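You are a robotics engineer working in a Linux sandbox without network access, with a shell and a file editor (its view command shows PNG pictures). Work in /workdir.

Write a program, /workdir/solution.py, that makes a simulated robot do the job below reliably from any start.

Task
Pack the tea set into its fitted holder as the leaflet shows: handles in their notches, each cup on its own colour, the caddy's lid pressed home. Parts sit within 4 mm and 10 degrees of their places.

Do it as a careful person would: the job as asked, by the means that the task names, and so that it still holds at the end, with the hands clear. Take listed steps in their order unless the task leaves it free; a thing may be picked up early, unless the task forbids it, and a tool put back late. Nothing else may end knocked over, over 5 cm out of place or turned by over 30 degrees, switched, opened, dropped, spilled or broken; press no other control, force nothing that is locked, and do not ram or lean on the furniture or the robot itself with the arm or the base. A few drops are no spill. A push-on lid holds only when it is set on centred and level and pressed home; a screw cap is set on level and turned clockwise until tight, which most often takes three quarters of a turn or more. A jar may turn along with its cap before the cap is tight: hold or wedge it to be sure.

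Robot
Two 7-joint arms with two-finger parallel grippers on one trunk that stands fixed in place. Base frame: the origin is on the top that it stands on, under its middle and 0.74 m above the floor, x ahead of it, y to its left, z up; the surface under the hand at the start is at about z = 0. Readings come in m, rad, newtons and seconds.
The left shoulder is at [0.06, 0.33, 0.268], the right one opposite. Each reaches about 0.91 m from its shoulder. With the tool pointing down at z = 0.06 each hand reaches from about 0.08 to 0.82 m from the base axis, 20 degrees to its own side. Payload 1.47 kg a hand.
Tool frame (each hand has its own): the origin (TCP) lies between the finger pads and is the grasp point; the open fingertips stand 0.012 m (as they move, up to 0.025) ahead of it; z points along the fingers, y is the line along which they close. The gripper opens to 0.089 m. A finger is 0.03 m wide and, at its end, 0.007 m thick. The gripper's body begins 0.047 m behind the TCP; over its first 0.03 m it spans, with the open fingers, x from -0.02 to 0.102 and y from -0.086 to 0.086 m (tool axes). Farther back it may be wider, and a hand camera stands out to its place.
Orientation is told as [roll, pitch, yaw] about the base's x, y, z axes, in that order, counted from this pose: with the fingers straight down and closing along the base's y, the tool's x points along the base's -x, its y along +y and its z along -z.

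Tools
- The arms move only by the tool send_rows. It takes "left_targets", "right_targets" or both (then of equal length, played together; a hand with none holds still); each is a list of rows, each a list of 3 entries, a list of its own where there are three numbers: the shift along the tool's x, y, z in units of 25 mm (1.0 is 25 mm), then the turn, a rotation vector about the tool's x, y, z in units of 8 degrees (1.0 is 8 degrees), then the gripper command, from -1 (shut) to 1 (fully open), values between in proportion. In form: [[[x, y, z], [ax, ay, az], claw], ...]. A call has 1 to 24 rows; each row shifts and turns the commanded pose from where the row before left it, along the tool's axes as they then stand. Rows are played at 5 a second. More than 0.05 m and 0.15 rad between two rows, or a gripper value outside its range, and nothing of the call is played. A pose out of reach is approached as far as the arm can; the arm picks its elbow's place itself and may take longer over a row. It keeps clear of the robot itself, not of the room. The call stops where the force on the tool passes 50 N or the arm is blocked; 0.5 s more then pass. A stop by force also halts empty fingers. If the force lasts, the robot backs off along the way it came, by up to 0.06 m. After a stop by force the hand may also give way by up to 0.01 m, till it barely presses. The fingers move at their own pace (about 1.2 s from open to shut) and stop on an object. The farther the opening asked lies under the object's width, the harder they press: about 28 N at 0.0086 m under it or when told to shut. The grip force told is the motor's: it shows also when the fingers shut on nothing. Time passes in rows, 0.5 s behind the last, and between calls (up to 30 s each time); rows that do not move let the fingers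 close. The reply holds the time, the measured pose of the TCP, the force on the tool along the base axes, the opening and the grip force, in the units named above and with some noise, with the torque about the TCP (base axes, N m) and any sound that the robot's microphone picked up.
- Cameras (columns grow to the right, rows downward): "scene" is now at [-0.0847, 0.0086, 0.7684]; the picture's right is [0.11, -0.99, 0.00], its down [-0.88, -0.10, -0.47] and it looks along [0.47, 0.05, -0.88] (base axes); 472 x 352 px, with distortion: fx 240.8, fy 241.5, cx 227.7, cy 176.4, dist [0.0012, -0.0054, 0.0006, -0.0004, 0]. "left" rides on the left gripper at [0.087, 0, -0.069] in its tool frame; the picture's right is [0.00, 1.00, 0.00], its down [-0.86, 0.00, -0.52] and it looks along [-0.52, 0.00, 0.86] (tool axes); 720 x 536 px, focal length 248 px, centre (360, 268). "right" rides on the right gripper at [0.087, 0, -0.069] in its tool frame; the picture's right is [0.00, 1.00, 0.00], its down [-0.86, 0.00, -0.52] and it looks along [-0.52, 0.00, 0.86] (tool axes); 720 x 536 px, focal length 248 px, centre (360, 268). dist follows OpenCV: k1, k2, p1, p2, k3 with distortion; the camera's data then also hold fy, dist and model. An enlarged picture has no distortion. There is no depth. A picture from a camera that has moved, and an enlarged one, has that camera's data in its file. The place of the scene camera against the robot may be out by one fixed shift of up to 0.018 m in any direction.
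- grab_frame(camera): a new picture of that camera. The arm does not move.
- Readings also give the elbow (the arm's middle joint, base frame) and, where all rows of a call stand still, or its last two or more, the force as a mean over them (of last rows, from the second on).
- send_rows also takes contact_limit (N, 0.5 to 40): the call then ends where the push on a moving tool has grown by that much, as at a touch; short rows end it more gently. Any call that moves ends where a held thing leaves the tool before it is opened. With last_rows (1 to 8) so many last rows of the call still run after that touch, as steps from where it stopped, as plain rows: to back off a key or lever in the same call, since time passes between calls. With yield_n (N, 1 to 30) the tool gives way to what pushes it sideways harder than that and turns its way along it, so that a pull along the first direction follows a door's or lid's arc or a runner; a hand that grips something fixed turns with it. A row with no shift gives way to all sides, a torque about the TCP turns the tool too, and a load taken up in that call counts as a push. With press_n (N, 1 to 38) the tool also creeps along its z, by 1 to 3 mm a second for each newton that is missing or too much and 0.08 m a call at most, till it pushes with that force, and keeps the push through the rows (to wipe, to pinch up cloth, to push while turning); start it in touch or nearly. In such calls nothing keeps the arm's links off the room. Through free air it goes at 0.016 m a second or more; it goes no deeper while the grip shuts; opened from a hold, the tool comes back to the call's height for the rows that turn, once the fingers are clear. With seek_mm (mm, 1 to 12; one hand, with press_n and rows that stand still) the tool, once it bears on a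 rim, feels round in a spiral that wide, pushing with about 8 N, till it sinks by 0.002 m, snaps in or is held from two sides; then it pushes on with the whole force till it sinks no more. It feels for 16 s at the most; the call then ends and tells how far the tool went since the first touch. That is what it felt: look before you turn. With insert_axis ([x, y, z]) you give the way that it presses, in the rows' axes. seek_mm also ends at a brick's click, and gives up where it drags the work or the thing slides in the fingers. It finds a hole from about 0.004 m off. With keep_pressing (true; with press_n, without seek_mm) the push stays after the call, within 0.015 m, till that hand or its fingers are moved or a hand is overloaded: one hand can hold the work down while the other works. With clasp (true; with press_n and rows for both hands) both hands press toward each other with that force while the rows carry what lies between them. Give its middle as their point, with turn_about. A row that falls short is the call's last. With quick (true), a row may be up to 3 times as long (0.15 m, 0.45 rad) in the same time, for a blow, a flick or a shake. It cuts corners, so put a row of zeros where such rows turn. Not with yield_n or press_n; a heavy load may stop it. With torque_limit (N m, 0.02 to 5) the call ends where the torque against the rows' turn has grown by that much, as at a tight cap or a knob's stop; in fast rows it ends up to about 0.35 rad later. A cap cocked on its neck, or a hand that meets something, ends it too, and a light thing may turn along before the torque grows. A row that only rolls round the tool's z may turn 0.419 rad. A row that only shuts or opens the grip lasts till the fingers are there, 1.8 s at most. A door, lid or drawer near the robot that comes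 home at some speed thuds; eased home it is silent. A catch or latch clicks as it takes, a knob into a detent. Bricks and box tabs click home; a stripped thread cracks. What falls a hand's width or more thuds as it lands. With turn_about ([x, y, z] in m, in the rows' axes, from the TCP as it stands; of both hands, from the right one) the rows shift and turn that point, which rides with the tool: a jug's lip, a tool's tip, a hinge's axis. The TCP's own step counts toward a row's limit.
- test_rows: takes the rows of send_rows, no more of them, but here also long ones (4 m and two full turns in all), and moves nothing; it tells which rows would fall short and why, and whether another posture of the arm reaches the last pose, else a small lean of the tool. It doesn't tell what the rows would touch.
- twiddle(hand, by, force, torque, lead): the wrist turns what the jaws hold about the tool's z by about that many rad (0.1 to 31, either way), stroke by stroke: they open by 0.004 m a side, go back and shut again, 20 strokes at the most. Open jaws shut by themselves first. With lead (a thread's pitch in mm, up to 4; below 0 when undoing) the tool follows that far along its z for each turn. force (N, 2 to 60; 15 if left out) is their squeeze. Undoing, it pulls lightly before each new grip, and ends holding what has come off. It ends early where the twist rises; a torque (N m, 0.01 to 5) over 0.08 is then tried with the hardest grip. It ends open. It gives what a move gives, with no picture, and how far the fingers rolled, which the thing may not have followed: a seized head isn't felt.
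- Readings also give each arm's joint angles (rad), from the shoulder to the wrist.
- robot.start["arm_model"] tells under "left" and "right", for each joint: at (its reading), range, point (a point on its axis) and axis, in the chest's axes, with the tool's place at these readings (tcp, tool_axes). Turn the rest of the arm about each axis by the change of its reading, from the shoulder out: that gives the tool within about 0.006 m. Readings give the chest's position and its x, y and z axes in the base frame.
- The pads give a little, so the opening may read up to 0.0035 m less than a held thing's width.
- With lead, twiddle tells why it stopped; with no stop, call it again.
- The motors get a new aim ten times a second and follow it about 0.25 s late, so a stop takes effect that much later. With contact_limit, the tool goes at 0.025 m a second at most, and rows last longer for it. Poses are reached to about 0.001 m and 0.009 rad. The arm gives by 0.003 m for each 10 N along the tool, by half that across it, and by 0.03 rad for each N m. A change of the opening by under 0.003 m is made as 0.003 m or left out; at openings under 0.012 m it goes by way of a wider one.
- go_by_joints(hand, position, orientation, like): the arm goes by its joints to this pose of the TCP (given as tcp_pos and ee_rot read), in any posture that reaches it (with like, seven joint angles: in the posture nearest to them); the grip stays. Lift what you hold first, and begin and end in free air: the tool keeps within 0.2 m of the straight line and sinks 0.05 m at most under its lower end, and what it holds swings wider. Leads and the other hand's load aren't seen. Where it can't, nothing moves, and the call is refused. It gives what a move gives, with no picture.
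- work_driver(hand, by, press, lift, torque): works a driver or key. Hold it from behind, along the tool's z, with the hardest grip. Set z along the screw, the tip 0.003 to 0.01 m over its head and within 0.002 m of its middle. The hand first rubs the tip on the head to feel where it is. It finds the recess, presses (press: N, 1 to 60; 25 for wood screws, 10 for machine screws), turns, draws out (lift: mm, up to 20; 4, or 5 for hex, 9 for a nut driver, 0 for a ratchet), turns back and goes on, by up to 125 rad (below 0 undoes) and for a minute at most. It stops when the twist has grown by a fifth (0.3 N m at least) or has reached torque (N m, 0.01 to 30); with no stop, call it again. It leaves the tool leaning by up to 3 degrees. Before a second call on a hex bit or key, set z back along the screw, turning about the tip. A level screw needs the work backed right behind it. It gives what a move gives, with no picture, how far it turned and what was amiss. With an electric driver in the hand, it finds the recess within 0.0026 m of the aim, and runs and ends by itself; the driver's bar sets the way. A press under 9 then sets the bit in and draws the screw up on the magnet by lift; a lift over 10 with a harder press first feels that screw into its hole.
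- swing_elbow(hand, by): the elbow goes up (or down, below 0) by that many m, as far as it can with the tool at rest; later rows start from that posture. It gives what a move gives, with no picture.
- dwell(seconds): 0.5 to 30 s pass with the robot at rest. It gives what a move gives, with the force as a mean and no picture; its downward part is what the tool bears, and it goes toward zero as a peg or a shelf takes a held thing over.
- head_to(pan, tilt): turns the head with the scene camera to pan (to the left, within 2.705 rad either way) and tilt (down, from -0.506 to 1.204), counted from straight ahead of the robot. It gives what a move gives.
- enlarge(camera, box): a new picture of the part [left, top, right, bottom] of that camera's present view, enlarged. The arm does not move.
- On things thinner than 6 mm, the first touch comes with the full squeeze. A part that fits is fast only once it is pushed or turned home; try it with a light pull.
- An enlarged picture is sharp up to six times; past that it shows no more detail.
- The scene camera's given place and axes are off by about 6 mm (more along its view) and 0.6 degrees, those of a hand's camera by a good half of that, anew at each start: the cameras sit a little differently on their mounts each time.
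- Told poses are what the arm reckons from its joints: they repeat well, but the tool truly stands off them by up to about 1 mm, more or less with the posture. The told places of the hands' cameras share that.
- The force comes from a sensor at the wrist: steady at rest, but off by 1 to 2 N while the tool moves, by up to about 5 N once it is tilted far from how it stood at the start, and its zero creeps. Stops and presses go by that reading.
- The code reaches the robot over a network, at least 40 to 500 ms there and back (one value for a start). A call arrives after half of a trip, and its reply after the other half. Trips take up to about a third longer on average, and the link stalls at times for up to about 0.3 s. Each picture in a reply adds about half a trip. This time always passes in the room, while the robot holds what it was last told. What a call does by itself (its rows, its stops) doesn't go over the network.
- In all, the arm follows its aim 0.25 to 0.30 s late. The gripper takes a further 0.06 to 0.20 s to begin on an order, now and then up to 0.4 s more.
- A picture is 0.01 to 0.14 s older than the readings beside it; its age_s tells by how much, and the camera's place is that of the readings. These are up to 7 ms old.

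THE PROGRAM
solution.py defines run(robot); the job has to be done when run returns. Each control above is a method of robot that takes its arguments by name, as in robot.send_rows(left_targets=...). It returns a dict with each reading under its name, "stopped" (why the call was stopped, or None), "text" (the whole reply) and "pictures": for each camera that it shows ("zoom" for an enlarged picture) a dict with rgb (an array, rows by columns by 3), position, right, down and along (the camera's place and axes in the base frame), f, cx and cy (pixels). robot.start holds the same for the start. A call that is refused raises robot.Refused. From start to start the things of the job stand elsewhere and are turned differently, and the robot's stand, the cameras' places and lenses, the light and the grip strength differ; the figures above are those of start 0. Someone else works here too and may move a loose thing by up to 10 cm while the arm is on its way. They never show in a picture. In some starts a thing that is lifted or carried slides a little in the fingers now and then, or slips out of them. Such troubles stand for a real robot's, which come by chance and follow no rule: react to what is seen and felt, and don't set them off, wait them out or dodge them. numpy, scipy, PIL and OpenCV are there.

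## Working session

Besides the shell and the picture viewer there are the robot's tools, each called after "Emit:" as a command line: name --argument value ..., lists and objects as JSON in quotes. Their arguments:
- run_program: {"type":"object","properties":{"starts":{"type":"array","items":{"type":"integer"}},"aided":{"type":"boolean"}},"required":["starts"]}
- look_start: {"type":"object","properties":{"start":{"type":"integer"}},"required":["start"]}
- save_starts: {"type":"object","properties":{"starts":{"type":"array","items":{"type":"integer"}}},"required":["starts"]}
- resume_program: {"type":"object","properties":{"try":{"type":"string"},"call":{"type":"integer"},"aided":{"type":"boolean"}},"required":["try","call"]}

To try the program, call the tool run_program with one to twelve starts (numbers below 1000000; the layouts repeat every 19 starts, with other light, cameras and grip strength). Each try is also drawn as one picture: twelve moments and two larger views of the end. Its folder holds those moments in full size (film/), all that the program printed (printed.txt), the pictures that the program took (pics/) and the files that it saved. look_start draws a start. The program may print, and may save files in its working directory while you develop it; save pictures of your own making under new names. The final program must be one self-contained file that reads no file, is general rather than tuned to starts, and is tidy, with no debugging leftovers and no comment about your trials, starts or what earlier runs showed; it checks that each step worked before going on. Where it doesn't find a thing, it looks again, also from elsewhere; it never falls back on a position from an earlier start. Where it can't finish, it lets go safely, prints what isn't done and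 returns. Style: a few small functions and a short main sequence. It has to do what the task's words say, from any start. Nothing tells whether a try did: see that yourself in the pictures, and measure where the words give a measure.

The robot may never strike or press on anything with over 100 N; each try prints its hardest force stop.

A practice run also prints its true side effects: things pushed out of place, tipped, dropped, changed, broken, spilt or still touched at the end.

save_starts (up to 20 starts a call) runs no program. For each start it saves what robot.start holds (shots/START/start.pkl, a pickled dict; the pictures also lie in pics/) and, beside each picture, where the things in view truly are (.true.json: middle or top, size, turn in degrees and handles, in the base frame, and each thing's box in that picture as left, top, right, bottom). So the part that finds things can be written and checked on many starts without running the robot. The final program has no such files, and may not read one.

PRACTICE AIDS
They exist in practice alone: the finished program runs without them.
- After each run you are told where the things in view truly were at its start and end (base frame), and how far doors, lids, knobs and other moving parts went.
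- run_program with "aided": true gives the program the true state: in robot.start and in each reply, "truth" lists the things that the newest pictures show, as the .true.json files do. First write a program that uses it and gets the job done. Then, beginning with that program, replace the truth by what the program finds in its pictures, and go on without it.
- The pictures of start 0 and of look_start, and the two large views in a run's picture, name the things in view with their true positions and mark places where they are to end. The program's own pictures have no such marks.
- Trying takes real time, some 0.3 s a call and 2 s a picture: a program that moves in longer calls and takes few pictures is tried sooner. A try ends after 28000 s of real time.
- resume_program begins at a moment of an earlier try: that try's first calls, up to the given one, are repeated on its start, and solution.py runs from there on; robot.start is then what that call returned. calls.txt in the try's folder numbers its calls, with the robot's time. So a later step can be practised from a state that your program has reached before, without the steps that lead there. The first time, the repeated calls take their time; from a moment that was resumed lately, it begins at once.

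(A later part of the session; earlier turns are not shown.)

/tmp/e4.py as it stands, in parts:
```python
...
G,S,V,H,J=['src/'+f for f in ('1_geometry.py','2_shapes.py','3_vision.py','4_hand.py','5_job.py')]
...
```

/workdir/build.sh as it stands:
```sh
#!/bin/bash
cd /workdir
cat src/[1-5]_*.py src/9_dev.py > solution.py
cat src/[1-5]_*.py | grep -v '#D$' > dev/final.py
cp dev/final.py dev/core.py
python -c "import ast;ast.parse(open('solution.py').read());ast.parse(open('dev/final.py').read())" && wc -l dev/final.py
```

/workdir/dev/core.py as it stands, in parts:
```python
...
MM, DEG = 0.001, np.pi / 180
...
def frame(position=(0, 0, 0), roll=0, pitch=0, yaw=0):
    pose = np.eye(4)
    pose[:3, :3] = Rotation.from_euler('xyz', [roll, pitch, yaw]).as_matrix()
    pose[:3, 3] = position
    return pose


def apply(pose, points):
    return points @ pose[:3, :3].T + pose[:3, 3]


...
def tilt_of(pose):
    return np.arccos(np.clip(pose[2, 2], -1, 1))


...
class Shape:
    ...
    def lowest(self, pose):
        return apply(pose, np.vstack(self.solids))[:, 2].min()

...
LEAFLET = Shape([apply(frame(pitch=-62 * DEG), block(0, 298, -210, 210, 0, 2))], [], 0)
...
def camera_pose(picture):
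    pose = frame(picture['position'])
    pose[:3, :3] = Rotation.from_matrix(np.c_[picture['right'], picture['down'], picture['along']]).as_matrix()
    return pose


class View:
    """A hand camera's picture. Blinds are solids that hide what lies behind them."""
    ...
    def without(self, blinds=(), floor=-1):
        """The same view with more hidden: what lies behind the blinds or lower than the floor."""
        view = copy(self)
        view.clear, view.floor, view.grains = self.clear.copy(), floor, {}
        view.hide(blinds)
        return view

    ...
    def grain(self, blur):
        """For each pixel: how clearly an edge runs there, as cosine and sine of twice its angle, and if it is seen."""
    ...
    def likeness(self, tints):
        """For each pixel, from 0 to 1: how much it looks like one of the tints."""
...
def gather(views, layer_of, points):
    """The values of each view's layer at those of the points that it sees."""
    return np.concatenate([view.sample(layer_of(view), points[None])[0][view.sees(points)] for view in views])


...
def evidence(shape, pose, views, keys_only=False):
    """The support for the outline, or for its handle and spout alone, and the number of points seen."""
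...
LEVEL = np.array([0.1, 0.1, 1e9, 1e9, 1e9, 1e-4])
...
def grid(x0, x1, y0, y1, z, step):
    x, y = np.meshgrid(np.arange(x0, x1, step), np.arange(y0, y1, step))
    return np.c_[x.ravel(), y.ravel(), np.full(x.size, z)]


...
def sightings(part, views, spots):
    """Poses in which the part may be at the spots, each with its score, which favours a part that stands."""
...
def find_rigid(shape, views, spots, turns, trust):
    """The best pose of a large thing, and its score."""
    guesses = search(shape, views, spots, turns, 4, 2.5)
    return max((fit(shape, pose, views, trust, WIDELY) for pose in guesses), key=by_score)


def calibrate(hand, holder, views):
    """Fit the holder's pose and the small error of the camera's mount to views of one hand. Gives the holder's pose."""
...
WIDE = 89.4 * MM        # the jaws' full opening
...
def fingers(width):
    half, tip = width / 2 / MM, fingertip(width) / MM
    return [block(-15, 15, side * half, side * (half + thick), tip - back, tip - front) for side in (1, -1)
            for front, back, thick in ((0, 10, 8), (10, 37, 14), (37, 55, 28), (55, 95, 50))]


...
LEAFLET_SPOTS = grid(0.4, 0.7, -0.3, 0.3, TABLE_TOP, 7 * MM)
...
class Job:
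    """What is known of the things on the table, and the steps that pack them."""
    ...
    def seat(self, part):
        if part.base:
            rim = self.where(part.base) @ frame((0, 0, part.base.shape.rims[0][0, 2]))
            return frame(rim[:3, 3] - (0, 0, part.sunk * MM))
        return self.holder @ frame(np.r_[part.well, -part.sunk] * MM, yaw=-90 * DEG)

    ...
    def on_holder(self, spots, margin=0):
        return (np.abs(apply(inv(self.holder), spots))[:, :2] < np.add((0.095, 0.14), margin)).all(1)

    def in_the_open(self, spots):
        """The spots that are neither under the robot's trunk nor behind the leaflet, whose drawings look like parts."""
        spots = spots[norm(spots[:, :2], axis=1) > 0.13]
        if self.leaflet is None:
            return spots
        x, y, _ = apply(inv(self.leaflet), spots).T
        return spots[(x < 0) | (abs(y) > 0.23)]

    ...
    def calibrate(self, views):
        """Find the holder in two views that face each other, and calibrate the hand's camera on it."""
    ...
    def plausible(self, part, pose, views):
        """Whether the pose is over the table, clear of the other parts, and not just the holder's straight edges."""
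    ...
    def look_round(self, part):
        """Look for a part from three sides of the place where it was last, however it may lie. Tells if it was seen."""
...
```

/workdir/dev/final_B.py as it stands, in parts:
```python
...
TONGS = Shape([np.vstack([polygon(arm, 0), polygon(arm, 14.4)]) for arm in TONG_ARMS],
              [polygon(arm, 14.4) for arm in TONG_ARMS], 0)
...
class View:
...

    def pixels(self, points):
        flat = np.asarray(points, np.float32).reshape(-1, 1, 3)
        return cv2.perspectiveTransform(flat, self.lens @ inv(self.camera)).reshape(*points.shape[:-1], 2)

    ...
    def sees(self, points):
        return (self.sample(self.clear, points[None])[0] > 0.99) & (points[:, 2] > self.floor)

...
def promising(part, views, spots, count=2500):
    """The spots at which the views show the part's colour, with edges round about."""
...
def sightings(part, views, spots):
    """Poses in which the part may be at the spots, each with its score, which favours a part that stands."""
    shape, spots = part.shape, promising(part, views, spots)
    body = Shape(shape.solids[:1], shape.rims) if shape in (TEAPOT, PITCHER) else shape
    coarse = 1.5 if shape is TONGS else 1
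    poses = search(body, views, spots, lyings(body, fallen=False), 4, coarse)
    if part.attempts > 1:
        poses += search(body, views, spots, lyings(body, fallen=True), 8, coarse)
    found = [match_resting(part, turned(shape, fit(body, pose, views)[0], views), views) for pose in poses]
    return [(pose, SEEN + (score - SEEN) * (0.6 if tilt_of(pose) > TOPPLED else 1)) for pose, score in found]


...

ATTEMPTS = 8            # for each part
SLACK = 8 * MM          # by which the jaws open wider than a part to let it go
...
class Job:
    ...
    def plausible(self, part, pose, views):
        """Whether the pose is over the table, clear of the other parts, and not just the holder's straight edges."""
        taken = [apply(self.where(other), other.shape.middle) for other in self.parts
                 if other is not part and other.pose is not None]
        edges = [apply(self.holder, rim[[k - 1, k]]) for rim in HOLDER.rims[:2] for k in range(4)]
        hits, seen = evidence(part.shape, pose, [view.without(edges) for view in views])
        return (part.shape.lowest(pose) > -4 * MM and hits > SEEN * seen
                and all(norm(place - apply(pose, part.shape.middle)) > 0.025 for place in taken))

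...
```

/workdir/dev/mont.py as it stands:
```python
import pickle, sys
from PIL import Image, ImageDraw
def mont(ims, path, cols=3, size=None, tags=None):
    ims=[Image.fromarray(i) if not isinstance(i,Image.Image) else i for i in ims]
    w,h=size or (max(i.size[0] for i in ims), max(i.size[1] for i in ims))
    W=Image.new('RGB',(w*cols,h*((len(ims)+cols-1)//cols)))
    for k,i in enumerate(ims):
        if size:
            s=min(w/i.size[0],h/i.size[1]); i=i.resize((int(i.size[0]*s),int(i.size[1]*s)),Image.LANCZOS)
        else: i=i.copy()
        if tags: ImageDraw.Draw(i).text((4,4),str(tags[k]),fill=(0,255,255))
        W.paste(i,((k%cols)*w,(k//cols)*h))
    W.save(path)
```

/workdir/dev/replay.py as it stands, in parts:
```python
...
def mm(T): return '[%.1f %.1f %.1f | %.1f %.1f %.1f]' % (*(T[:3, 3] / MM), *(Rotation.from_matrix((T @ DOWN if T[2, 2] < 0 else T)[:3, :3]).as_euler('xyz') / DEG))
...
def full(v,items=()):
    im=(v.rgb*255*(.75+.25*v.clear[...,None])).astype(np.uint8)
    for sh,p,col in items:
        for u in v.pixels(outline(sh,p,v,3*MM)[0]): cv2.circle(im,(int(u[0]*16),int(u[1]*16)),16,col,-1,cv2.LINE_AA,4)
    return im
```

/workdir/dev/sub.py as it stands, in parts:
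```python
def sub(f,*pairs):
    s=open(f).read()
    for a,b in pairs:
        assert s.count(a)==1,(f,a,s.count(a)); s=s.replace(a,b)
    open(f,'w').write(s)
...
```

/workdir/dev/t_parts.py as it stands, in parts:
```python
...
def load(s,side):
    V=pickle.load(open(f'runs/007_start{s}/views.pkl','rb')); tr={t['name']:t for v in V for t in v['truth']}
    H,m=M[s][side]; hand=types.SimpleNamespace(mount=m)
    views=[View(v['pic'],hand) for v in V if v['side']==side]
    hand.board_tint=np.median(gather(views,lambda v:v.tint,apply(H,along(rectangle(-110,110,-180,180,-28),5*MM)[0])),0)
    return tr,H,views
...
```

View /workdir/view/p.png

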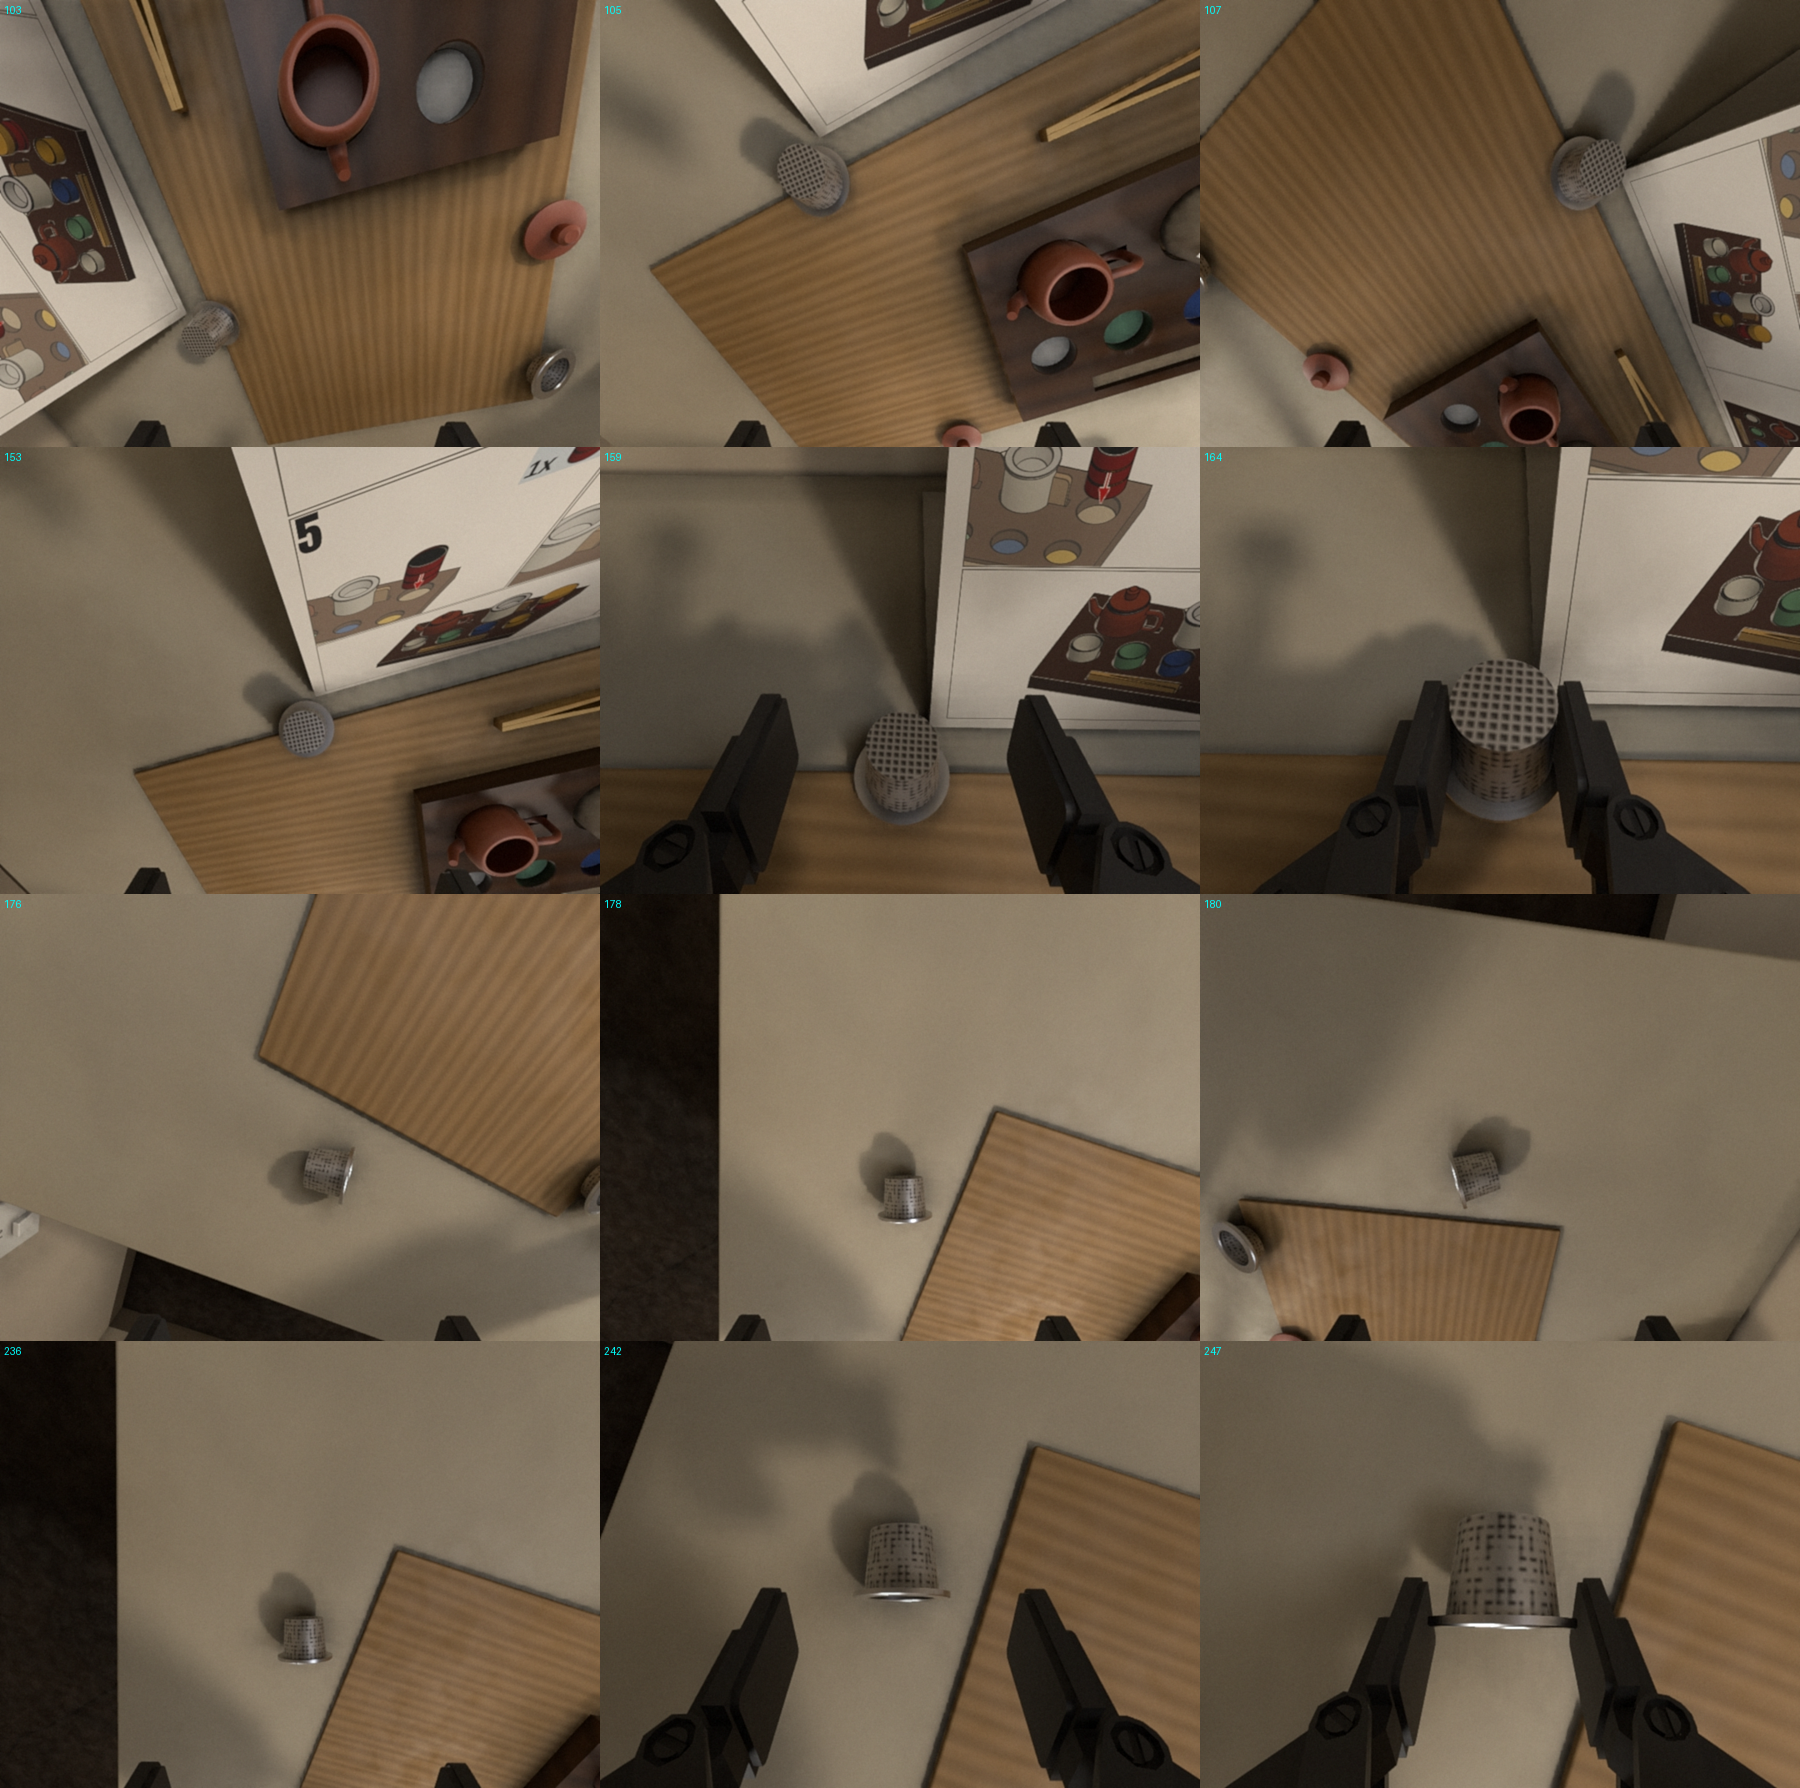

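```bash
cd /workdir && cat runs/037_start1025/pics/$(ls runs/037_start1025/pics | grep zoom.json | head -1); cat > dev/clean_run.py <<'E'
"""Views of a run that kept no log: calibrate from its pictures."""
import sys,os; sys.path.insert(0,'dev')
from replay import *
import core
class Clean:
    def __init__(s,run):
        s.d=d=glob.glob('runs/'+run+'*')[0]
        fs=sorted(glob.glob(d+'/pics/*_zoom.png'),key=lambda f:int(f.split('/')[-1].split('_')[0]))
        s.ns=[int(l.split()[0]) for l in open(d+'/calls.txt') if 'enlarge' in l][-len(fs):]; s.F=dict(zip(s.ns,fs))
        st=pickle.load(open(sorted(glob.glob('shots/*/start.pkl'))[0],'rb'))
        s.job=job=Job(types.SimpleNamespace(start=st)); s.P={p.name:p for p in job.parts}; s.H={h.side:h for h in job.hands}
        cache='/tmp/cal_'+os.path.basename(d)+'.pkl'
        if not os.path.exists(cache):
            mid=[]
            for side,k in (('right',0),('left',8)):
                job.hand=s.H[side]; vs=[s.view(n,side) for n in s.ns[k:k+8]]; mid+=vs[2:6]
                job.views_over_holder=lambda *a:vs[6:]; job.calibrate(vs[4:6])
            leaf,_=find_rigid(LEAFLET,mid,LEAFLET_SPOTS,[frame(yaw=y*DEG) for y in range(-30,31,3)],LEVEL)
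            pickle.dump((job.holder,leaf,[(h.mount,h.board_tint) for h in job.hands]),open(cache,'wb'))
        job.holder,job.leaflet,hs=pickle.load(open(cache,'rb'))
        for h,(m,t) in zip(job.hands,hs): h.mount,h.board_tint=m,t
    def view(s,n,side,width=WIDE):
        j=json.load(open(s.F[n][:-3]+'json')); j=j.get('camera',j) if isinstance(j.get('camera'),dict) else j
        pic=dict(j,rgb=np.array(Image.open(s.F[n]).convert('RGB'))); h=s.H[side]; tool=camera_pose(pic)@h.tool_from_camera
        w=View(pic,h,[apply(tool,f) for f in fingers(width)]); w.rgb=pic['rgb']/255; w.tool=tool; return w
E
cat > dev/t_inf.py <<'E'
from clean_run import *
from mont import mont
C=Clean('037_start1025'); job=C.job; part=C.P['infuser']; part.attempts=2; ims=[]
for ns in ((103,105,107),(151,153,155),(176,178,180),(186,188,190),(234,236,238)):
    vs=[C.view(n,'left') for n in ns]; x,y=vs[1].tool[:2,3]
    spots=grid(x-.15,x+.15,y-.15,y+.15,3*MM,2.5*MM); spots=job.in_the_open(spots[~job.on_holder(spots)])
    found=sorted(sightings(part,vs,spots),key=lambda f:-f[1]); print(ns,x,y)
    for p,sc in found[:5]:
        h,n=evidence(part.shape,p,vs); lk=gather(vs,lambda v:v.likeness(part.tints),apply(p,part.shape.surface)).mean()
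        t=np.median(gather(vs,lambda v:v.tint-v.hand.board_tint,apply(p,part.shape.surface)),0)
        print('  ',mm(p),'%.2f'%sc,'edges %.2f'%(h/n),'like %.2f'%lk,t.round(2),'low %.1f'%(part.shape.lowest(p)/MM),job.plausible(part,p,vs))
    ims+=[full(v,[(part.shape,p,c) for (p,_),c in zip(found[:3],[(0,255,0),(255,0,0),(0,0,255)])]) for v in vs]
mont(ims[:9],'view/p.png',3)
E
PYTHONPATH=dev python dev/t_inf.py
```

```text
{"position": [0.457, -0.3783, 0.3697], "right": [0.0018, -1.0, 0.0037], "down": [-0.8534, 0.0004, 0.5212], "along": [-0.5212, -0.0042, -0.8534], "f": 388.9, "cx": 360.0, "cy": 419.5, "age_s": 0.028}Traceback (most recent call last):
  File "/workdir/dev/t_inf.py", line 1, in <module>
    from clean_run import *
  File "/workdir/dev/clean_run.py", line 3, in <module>
    from replay import *
  File "/workdir/dev/replay.py", line 2, in <module>
    from core import *; from show import *
    ^^^^^^^^^^^^^^^^^^
  File "/workdir/dev/core.py", line 13, in <module>
    import cv2
ModuleNotFoundError: No module named 'cv2'
```

```bash
cd /workdir && python dev/t_inf.py
```

```text
(103, 105, 107) 0.4134429600648732 0.17510890842386992
   [537.3 322.9 25.5 | -0.0 87.8 0.6] 0.32 edges 0.36 like 0.64 [-0.16 -0.01  0.16] low 0.0 True
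   [552.4 237.7 34.1 | 82.9 -20.2 -153.1] 0.32 edges 0.36 like 0.66 [-0.16 -0.01  0.16] low 6.2 True
   [537.3 289.2 26.0 | -1.1 86.8 -0.4] 0.30 edges 0.32 like 0.70 [-0.16 -0.01  0.17] low -0.0 True
   [512.4 206.2 40.0 | -0.4 15.1 -0.0] 0.30 edges 0.34 like 0.90 [-0.19 -0.03  0.21] low 0.1 True
   [537.4 273.2 26.0 | -1.0 86.8 -0.2] 0.30 edges 0.31 like 0.73 [-0.16 -0.01  0.17] low -0.0 True
(151, 153, 155) 0.5137228920806745 0.2066025133634754
   [512.1 205.6 40.1 | -0.4 15.6 -0.0] 0.34 edges 0.42 like 0.92 [-0.21 -0.04  0.24] low -0.0 True
   [541.1 285.2 17.6 | 24.5 -77.0 -24.9] 0.31 edges 0.34 like 0.61 [-0.16 -0.01  0.16] low 0.5 True
   [542.0 325.8 11.4 | 19.9 -73.1 -18.1] 0.31 edges 0.34 like 0.61 [-0.15 -0.01  0.16] low -4.3 False
   [507.0 79.5 29.5 | -4.2 -80.1 -1.3] 0.30 edges 0.33 like 0.72 [-0.2  -0.03  0.23] low -0.3 True
   [541.7 313.6 15.9 | 26.5 -76.1 -23.5] 0.30 edges 0.32 like 0.59 [-0.15 -0.01  0.16] low -0.8 True
(176, 178, 180) 0.44010158078913664 0.44093280743613433
   [416.4 358.4 35.8 | -66.9 -2.7 173.1] 0.24 edges 0.29 like 0.35 [-0.03 -0.01  0.03] low -0.1 False
   [473.9 353.3 25.4 | -71.6 -4.6 179.0] 0.22 edges 0.31 like 0.25 [-0.01 -0.    0.  ] low -8.4 False
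   [399.2 353.9 28.6 | -71.8 -4.6 178.9] 0.22 edges 0.30 like 0.27 [-0.03 -0.01  0.03] low -5.2 False
   [303.4 352.2 25.3 | -71.4 -4.8 179.9] 0.22 edges 0.31 like 0.23 [-0.02 -0.    0.02] low -8.7 False
   [436.2 357.5 35.8 | -63.6 -3.0 173.9] 0.22 edges 0.28 like 0.28 [-0.01 -0.    0.01] low -1.2 False
(186, 188, 190) 0.43958215452568145 0.4407010025008158
   [379.5 420.0 15.2 | 67.6 3.4 2.6] 0.27 edges 0.26 like 0.67 [-0.17 -0.01  0.18] low 0.1 False
   [416.4 358.2 35.6 | -67.2 -2.9 173.7] 0.23 edges 0.28 like 0.35 [-0.03 -0.01  0.03] low -0.1 False
   [431.4 355.3 30.2 | -69.4 -3.7 176.1] 0.22 edges 0.29 like 0.29 [-0.01 -0.    0.01] low -4.5 False
   [339.0 352.3 25.0 | -71.4 -4.7 179.4] 0.21 edges 0.30 like 0.24 [-0.02 -0.    0.01] low -8.9 False
   [474.8 353.2 25.5 | -71.3 -4.6 178.8] 0.21 edges 0.30 like 0.24 [-0.01 -0.    0.  ] low -8.5 False
(234, 236, 238) 0.4351314446383457 0.43871370500040135
   [277.0 418.2 9.7 | 78.0 4.0 4.7] 0.30 edges 0.31 like 0.75 [-0.17 -0.01  0.18] low -7.2 False
   [431.3 363.0 38.6 | -63.4 5.4 -177.6] 0.28 edges 0.32 like 0.49 [-0.15 -0.01  0.16] low 1.5 True
   [381.8 419.7 15.2 | 67.8 3.1 1.9] 0.27 edges 0.27 like 0.67 [-0.17 -0.01  0.18] low 0.0 False
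   [302.1 419.1 15.6 | 73.9 4.7 6.1] 0.27 edges 0.27 like 0.68 [-0.17 -0.01  0.18] low -0.2 False
   [344.2 419.7 15.3 | 70.1 4.3 5.1] 0.27 edges 0.26 like 0.69 [-0.17 -0.01  0.18] low -0.1 False
```

```bash
cd /workdir && cat > dev/t_inf2.py <<'E'
from clean_run import *
from mont import mont
C=Clean('037_start1025'); job=C.job; part=C.P['infuser']; part.attempts=2; ims=[]
def lines_of(v,L=130):
    edges=np.uint8(norm(v.grain(1.2)[...,:2],axis=2)>.3)
    edges=cv2.Canny(np.uint8(v.image*255),12,24)
    ls=cv2.HoughLinesP(edges,1,DEG/4,L//2,minLineLength=L,maxLineGap=6)
    w=v.without()
    if ls is not None: cv2.polylines(w.clear,ls.reshape(-1,2,2),False,0,7)
    return w
for ns in ((103,105,107),(176,178,180),(234,236,238)):
    v0=[C.view(n,'left') for n in ns]; vs=[lines_of(v) for v in v0]; x,y=vs[1].tool[:2,3]
    spots=grid(x-.15,x+.15,y-.15,y+.15,3*MM,2.5*MM); spots=job.in_the_open(spots[~job.on_holder(spots)])
    found=sorted(sightings(part,vs,spots),key=lambda f:-f[1]); print(ns,x,y)
    for p,sc in found[:5]:
        h,n=evidence(part.shape,p,vs); lk=gather(vs,lambda v:v.likeness(part.tints),apply(p,part.shape.surface)).mean()
        print('  ',mm(p),'%.2f'%sc,'edges %.2f'%(h/n),'like %.2f'%lk,'low %.1f'%(part.shape.lowest(p)/MM),job.plausible(part,p,vs))
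    ims+=[full(v,[(part.shape,p,c) for (p,_),c in zip(found[:2],[(0,255,0),(255,0,0),(0,0,255)])]) for v in vs[:2]]
    ims+=[np.dstack([np.uint8(255*norm(vs[1].grain(1.2)[...,:2],axis=2).clip(0,1))]*3)]
mont(ims[:9],'view/p.png',3)
E
python dev/t_inf2.py; ls dev
```

```text
(103, 105, 107) 0.4134429600648732 0.17510890842386992
   [514.1 13.2 30.4 | -74.0 -43.4 113.3] 0.32 edges 0.36 like 0.96 low -0.2 True
   [512.4 206.1 40.1 | -0.5 15.2 -0.0] 0.31 edges 0.35 like 0.90 low 0.1 True
   [550.7 235.3 32.6 | 85.7 -20.0 -150.0] 0.27 edges 0.28 like 0.64 low 6.1 False
   [507.1 97.4 21.6 | 34.3 67.7 26.4] 0.27 edges 0.28 like 0.89 low 6.0 False
   [509.2 111.6 21.6 | 34.1 67.6 26.3] 0.25 edges 0.24 like 0.91 low 6.1 False
(176, 178, 180) 0.44010158078913664 0.44093280743613433
   [433.9 437.2 17.0 | 49.9 -71.5 -33.5] 0.35 edges 0.41 like 0.86 low -0.1 True
   [429.2 452.7 16.1 | 45.8 -70.8 -33.0] 0.26 edges 0.25 like 0.81 low -0.1 False
   [535.7 280.7 15.4 | -5.1 80.8 0.7] 0.26 edges 0.26 like 0.68 low -14.0 False
   [417.7 437.0 36.9 | 3.7 4.2 0.1] 0.26 edges 0.26 like 0.79 low -0.2 False
   [372.1 417.3 31.4 | -47.5 -72.0 66.8] 0.26 edges 0.24 like 0.88 low 0.6 False
(234, 236, 238) 0.4351314446383457 0.43871370500040135
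   [434.2 437.2 17.4 | 51.7 -72.0 -35.3] 0.35 edges 0.40 like 0.86 low -0.1 True
   [536.9 278.2 16.7 | -2.1 76.9 0.5] 0.31 edges 0.35 like 0.73 low -14.7 False
   [417.6 436.2 36.2 | 2.7 2.3 0.0] 0.26 edges 0.26 like 0.80 low -0.1 False
   [371.2 409.2 36.7 | -27.6 -61.0 49.2] 0.26 edges 0.25 like 0.91 low -0.0 False
   [432.3 450.4 24.7 | 48.1 -71.3 -34.5] 0.26 edges 0.24 like 0.80 low 7.9 False
base.py
calib0.py
clean_run.py
core.py
ends.py
final.py
final_A.py
final_B.py
geo.py
hook_drop.py
hook_reach.py
hook_resume.py
hook_topple.py
mont.py
mount14.pkl
mounts.pkl
near.py
outl.py
pics.py
refine.py
replay.py
shape.py
shape2.py
shape3.py
shape4.py
show.py
slides.py
sub.py
survey_script.py
t_caddy.py
t_calib.py
t_drop.py
t_found.py
t_grips.py
t_holder.py
t_inf.py
t_inf2.py
t_leaf.py
t_leaf2.py
t_leaf3.py
t_lying.py
t_match.py
t_moved.py
t_near.py
t_parts.py
t_plan.py
t_round.py
t_show.py
t_sits.py
t_wall.py
track.py
vis0.py
```

View /workdir/view/p.png

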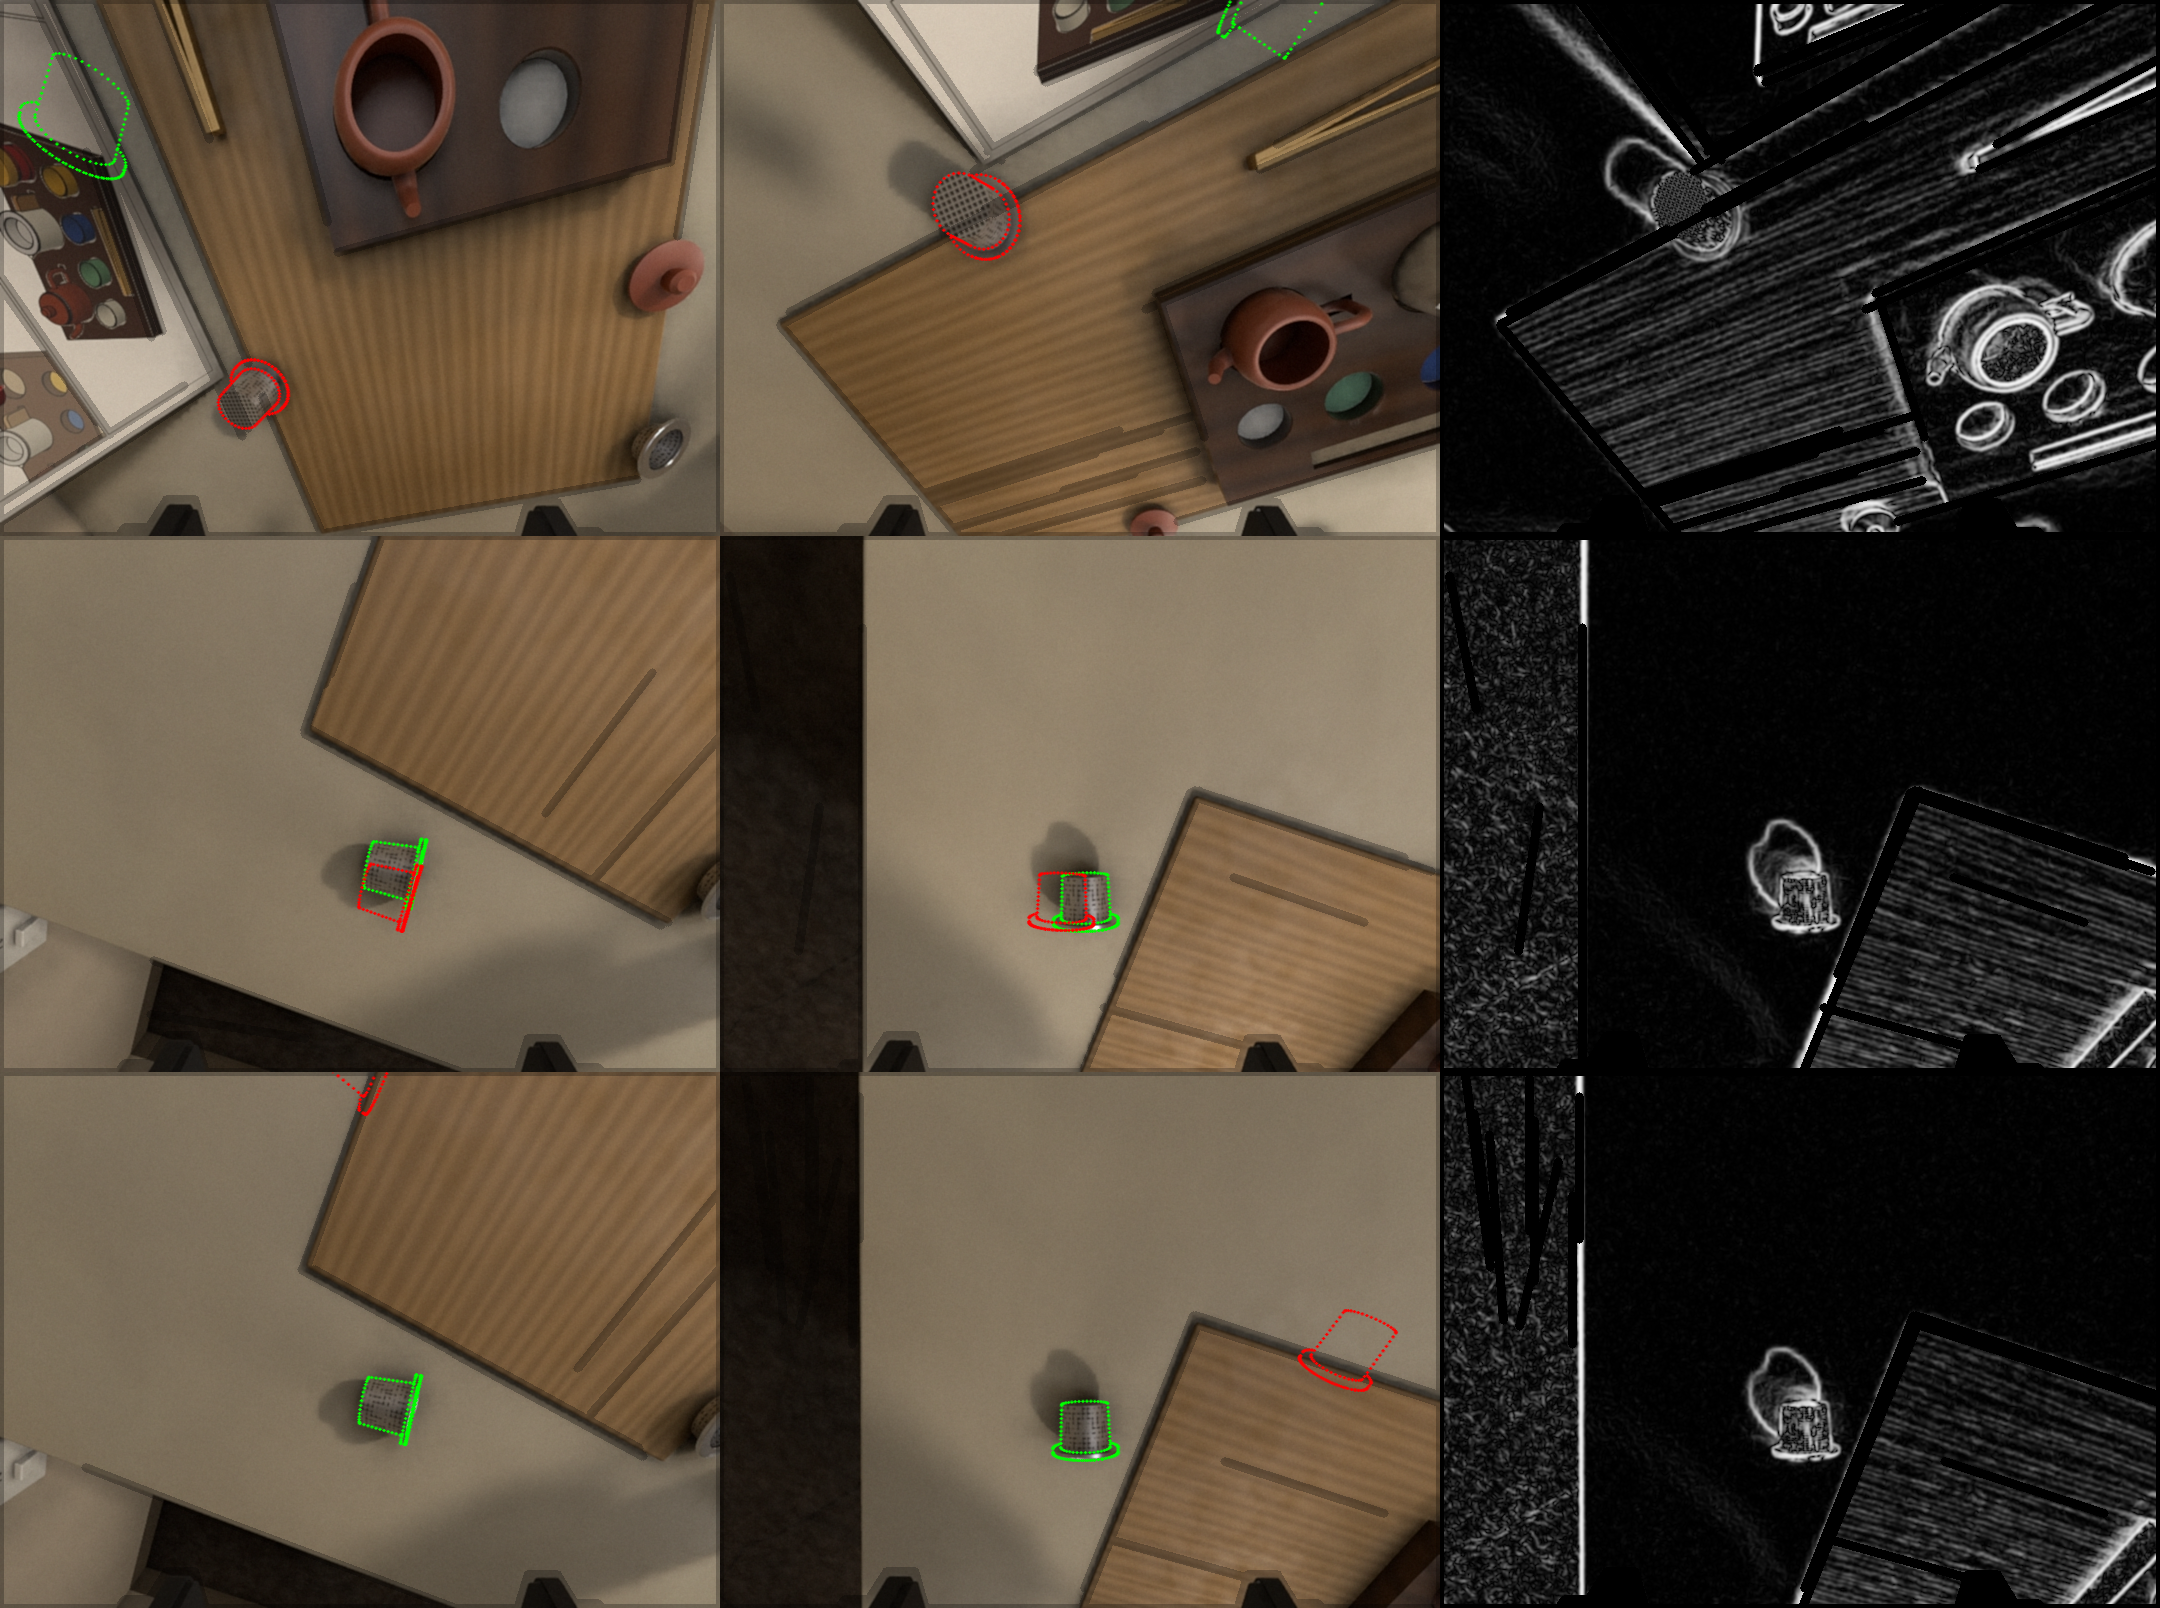

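```bash
cd /workdir && cp -r src src_B && cat dev/hook_drop.py dev/t_round.py && python - <<'E'
import sys; sys.path.insert(0,'dev')
from sub import *
sub('src/3_vision.py',
('''    def pixels(self, points):''','''    def without_lines(self):
        """The same view with its long straight edges hidden, which no round part has."""
        edges, view = np.uint8(norm(self.grain(1.2)[..., :2], axis=2) > 0.6), self.without()
        lines = cv2.HoughLinesP(edges, 1, DEG / 4, 100, minLineLength=130, maxLineGap=1)
        if lines is not None:
            cv2.polylines(view.clear, lines.reshape(-1, 2, 2), False, 0, 7)
        return view

    def pixels(self, points):'''),
('''    shape, spots = part.shape, promising(part, views, spots)
''','''    if part.attempts > 1 and part.shape is not TONGS:
        views = [view.without_lines() for view in views]
    shape, spots = part.shape, promising(part, views, spots)
'''))
sub('src/5_job.py',
('''        """Whether the pose is over the table, clear of the other parts, and not just the holder's straight edges."""
''','''        """Whether the pose is over the table, in two views, clear of other parts, and not just the holder's edges."""
        middle = apply(pose, part.shape.middle)
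'''),
('''                and all(norm(place - apply(pose, part.shape.middle)) > 0.025 for place in taken))''',
'''                and sum(view.sees(middle[None])[0] for view in views) > 1
                and all(norm(place - middle) > 0.025 for place in taken))'''),
('ATTEMPTS = 8            #','ATTEMPTS = 11           #'))
E
./build.sh; cp dev/final_B.py solution.py; grep -H . runs/029*/printed.txt runs/03[0-7]*/printed.txt | grep -v "033_\|032_" | cut -c1-130
```

```text
_line_up = Job.line_up; _done = set(); _rng = np.random.default_rng(int(time.time()) % 100000 + __import__('os').getpid())
def line_up(self, part, spin):
    if part.name in _done or _rng.random() > 0.6:
        _done.add(part.name)
        return _line_up(self, part, spin)
    _done.add(part.name); hand = self.hand; play = hand.play
    def cut(path, **o):
        del hand.play
        k = max(2, int(len(path) * _rng.uniform(0.15, 0.8)))
        play(path[:k]); hand.opening = hand.width + 6 * MM; play([hand.pose]); hand.opening = 0
        log('DROP', part.name, mm(hand.pose @ hand.held))
        return 'let go on purpose'
    hand.play = cut
    return _line_up(self, part, spin)
Job.line_up = line_up
import sys,time; sys.path.insert(0,'dev')
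from t_drop import *
from t_plan import job_from
for run in sys.argv[1:]:
  R=Run(run); L=open(R.d+'/log.txt').read().split('\n')
  for line,l in enumerate(L):
    m=re.match(r'DROP (.*?) (\[.*\])',l)
    if not m: continue
    name=m[1]; job,P=job_from(run,line); part=P[name]; part.attempts=2
    k=next(i for i in range(line,len(L)) if L[i].startswith('   seen'))
    ns=[int(l.split()[1]) for l in L[:k] if l.startswith('   pic')][-3:]
    views=[R.view(n) for n in ns]; it=iter(views); part.pose=unmm(m[2])
    job.use=lambda h:h; job.view_from=lambda *a:next(it)
    sc=[]; assign=job.assign; job.assign=lambda p,f:(sc.extend(sorted(x[2] for x in f)[::-1]),assign(p,f))[1]
    t=time.time(); ok=job.look_round(part); tr=[v.truth.get(NAMES[name]) for v in views]; tr=[x for x in tr if x]
    out=(run[-2:],name,bool(ok),'%.2f'%sc[0],mm(part.pose),'tilt %.0f'%(tilt_of(part.pose)/DEG),'err',np.round((middle(part,part.pose)-tr[0]['centre'])*1e3) if tr else None,'%.0fs'%(time.time()-t))
    job.hand=min(job.hands,key=lambda h:norm(part.pose[:2,3]-h.base)); extra=''
    if part.toppled:
        picks=job.costs(part,part.pose,part.hold.spare*MM,(.015,.03)); puts=job.costs(part,part.pose,SLACK); both=[a for a in picks if a in puts]
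        extra=(len(both),sorted(both,key=lambda a:picks[a]+puts[a])[:2])
    print(*out,extra)
1175 dev/final.py
runs/029_start1011/printed.txt:The tea set is packed.
runs/029_start1012/printed.txt:The tea set is packed.
runs/029_start1013/printed.txt:caddy lid: stopped in row 6 (right hand): the held thing left the tool; the commanded pose is now t
runs/029_start1013/printed.txt:caddy lid: it has swung in the hand
runs/029_start1013/printed.txt:The tea set is packed.
runs/029_start1014/printed.txt:The tea set is packed.
runs/029_start1015/printed.txt:green cup: it has swung in the hand
runs/029_start1015/printed.txt:The tea set is packed.
runs/030_start1016/printed.txt:The tea set is packed.
runs/030_start1017/printed.txt:sieve: the grip missed it
runs/030_start1017/printed.txt:sieve: no grip has room
runs/030_start1017/printed.txt:sieve: the fingers met something
runs/030_start1017/printed.txt:sieve: no grip has room
runs/030_start1017/printed.txt:sieve: no grip has room
runs/030_start1017/printed.txt:sieve: the fingers met something
runs/030_start1017/printed.txt:sieve: the arm fell short
runs/030_start1017/printed.txt:sieve: the fingers met something
runs/030_start1017/printed.txt:Not packed: sieve
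runs/030_start1018/printed.txt:The tea set is packed.
runs/030_start1019/printed.txt:teapot: it is not where it was
runs/030_start1019/printed.txt:The tea set is packed.
runs/031_start1016/printed.txt:The tea set is packed.
runs/031_start1017/printed.txt:sieve: the arm fell short
runs/031_start1017/printed.txt:The tea set is packed.
runs/034_start1017/printed.txt:sieve: it has swung in the hand
runs/034_start1017/printed.txt:['teapot', 'pitcher', 'infuser', 'sieve', 'teapot lid']
runs/035_start1020/printed.txt:The tea set is packed.
runs/035_start1021/printed.txt:The tea set is packed.
runs/035_start1022/printed.txt:infuser: the grip missed it
runs/035_start1022/printed.txt:teapot lid: stopped in row 5 (left hand): the held thing left the tool; the commanded pose is now t
runs/035_start1022/printed.txt:teapot lid: stopped in row 14 (left hand): the arm was blocked (hand on something outside); the com
runs/035_start1022/printed.txt:teapot lid: the teapot lid had to be set down elsewhere first
runs/035_start1022/printed.txt:The tea set is packed.
runs/035_start1023/printed.txt:The tea set is packed.
runs/035_start1024/printed.txt:caddy: the grip missed it
runs/035_start1024/printed.txt:The tea set is packed.
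runs/037_start1025/printed.txt:infuser: stopped in row 15 (left hand): the held thing left the tool; the commanded pose is now the
runs/037_start1025/printed.txt:infuser: it was not found
runs/037_start1025/printed.txt:infuser: the infuser had to be set down elsewhere first
runs/037_start1025/printed.txt:infuser: it was not found
runs/037_start1025/printed.txt:infuser: it was not found
runs/037_start1025/printed.txt:infuser: the infuser had to be set down elsewhere first
runs/037_start1025/printed.txt:The tea set is packed.
runs/037_start1026/printed.txt:sieve: stopped in row 9 (left hand): the held thing left the tool; the commanded pose is now the me
runs/037_start1026/printed.txt:The tea set is packed.
runs/037_start1027/printed.txt:The tea set is packed.
runs/037_start1028/printed.txt:The tea set is packed.
runs/037_start1029/printed.txt:pitcher: the pitcher had to be set down elsewhere first
runs/037_start1029/printed.txt:The tea set is packed.
```

```bash
cd /workdir && cat > dev/t_lines.py <<'E'
from clean_run import *
from mont import mont
new=core.View.without_lines; ims=[]; tags=[]
for run in sys.argv[2:]:
    C=Clean(run); job=C.job; names=[l.split(':')[0] for l in open(C.d+'/printed.txt') if l.split(':')[0] in C.P]
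    def tool(n):
        j=json.load(open(C.F[n][:-3]+'json')); return camera_pose(j)@job.hands[0].tool_from_camera, j['cy']
    ns=[n for n in C.ns if abs(tool(n)[0][2,3]-.22)<.004 and tool(n)[1]>400]
    for name,k in zip(names,range(0,len(ns),3)):
        tri=ns[k:k+3]; part=C.P[name]; T=tool(tri[1])[0]; hand=min(job.hands,key=lambda h:norm(T[:2,3]-h.base))
        for p in job.parts: p.pose,p.packed=None,False
        for cup,w in zip([p for p in job.parts if p.shape is core.CUP],core.CUP_WELLS): cup.well=w
        for p in job.parts[:job.parts.index(part)]: p.pose,p.packed=inv(job.holder)@job.seat(p),True
        out=[]
        for f in (lambda s:s,new):
            core.View.without_lines=f; views=[C.view(n,hand.side) for n in tri]; it=iter(views)
            part.pose=frame((*T[:2,3],.1)); part.attempts=2; job.use=lambda h:h; job.view_from=lambda *a:next(it)
            got=[]; job.assign=lambda p,f:got.extend(sorted(f,key=lambda x:-x[2]))
            job.look_round(part); best=got[0]; rival=next((g[2] for g in got if norm(middle(part,g[1])-middle(part,best[1]))>.012),0)
            out.append((best[1],'%s tilt %3.0f %.2f/%.2f'%(np.round(middle(part,best[1])/MM),tilt_of(best[1])/DEG,best[2],rival)))
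        print(run[-4:],tri[0],name,'|',out[0][1],'|',out[1][1],flush=True)
        v=views[1].without_lines(); ims.append(cv2.resize(full(v,[(part.shape,out[1][0],(0,255,0))]),(480,357),interpolation=cv2.INTER_AREA)); tags.append(run[-4:]+' '+name)
mont(ims,'view/lines%s.png'%sys.argv[1],4,tags=tags)
E
(python dev/t_lines.py a 029_start1013 029_start1015 030_start1019 037_start1025 037_start1026 > /tmp/la.txt 2>&1 & python dev/t_lines.py b 035_start1022 035_start1024 037_start1029 030_start1017 > /tmp/lb.txt 2>&1; wait; cat /tmp/la.txt /tmp/lb.txt)
```

```text
1013 189 caddy lid | [ 521. -304.   10.] tilt   9 0.73/0.30 | [ 521. -304.   10.] tilt   9 0.73/0.30
1013 252 caddy lid | [ 430. -446.    8.] tilt   3 0.75/0.37 | [ 430. -446.    9.] tilt   3 0.74/0.33
1015 251 green cup | [ 418. -438.   18.] tilt   1 0.65/0.38 | [ 418. -438.   18.] tilt   1 0.65/0.36
1019 64 teapot | [352. 323.  32.] tilt   1 0.52/0.03 | [352. 323.  32.] tilt   1 0.52/0.03
1025 103 infuser | [560. 222.  32.] tilt  97 0.32/0.30 | [508. 206.  23.] tilt 164 0.30/0.20
1025 151 infuser | [507. 206.  23.] tilt 164 0.34/0.33 | [507. 206.  23.] tilt 165 0.34/0.32
1025 176 infuser | [438. 441. 117.] tilt   3 0.01/0.00 | [418. 432.  21.] tilt  78 0.35/0.01
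1025 186 infuser | [438. 441. 117.] tilt   3 0.01/0.00 | [418. 432.  21.] tilt  78 0.34/0.01
1025 234 infuser | [431. 379.  31.] tilt 117 0.28/0.01 | [418. 432.  21.] tilt  79 0.35/0.01
1025 259 infuser | [438. 439.  18.] tilt   1 0.64/0.33 | [438. 439.  18.] tilt   1 0.64/0.33
1026 127 sieve | [282. 390.  15.] tilt   1 0.68/0.34 | [282. 390.  15.] tilt   1 0.68/0.34
1022 122 infuser | [426. 231.  24.] tilt   0 0.68/0.33 | [426. 231.  24.] tilt   0 0.68/0.37
1022 189 teapot lid | [544. 319.  14.] tilt 134 0.44/0.33 | [544. 319.  14.] tilt 134 0.44/0.33
1022 241 teapot lid | [544. 319.  13.] tilt 134 0.44/0.19 | [544. 319.  13.] tilt 134 0.44/0.16
1022 269 teapot lid | [270. 447.  14.] tilt   0 0.47/0.00 | [270. 447.  14.] tilt   0 0.47/0.00
1024 162 caddy | [ 424. -216.   34.] tilt   1 0.70/0.30 | [ 424. -216.   34.] tilt   1 0.70/0.30
1029 155 pitcher | [276. 321.  35.] tilt   0 0.74/0.36 | [276. 321.  35.] tilt   0 0.74/0.36
1017 122 sieve | [132. 266.   9.] tilt   2 0.58/0.34 | [137. 267.  15.] tilt   2 0.47/0.31
1017 290 sieve | [132. 266.   9.] tilt   2 0.52/0.39 | [132. 266.   9.] tilt   2 0.52/0.39
1017 328 sieve | [132. 266.   9.] tilt   2 0.52/0.38 | [132. 266.   9.] tilt   2 0.52/0.38
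1017 466 sieve | [132. 266.   9.] tilt   2 0.54/0.40 | [132. 266.   9.] tilt   2 0.54/0.40
1017 638 sieve | [132. 266.   9.] tilt   2 0.53/0.40 | [132. 266.   9.] tilt   2 0.53/0.40
1017 724 sieve | [132. 266.   9.] tilt   2 0.55/0.40 | [132. 266.   9.] tilt   2 0.55/0.40
1017 808 sieve | [132. 266.   9.] tilt   2 0.53/0.39 | [132. 266.   9.] tilt   2 0.53/0.39
```

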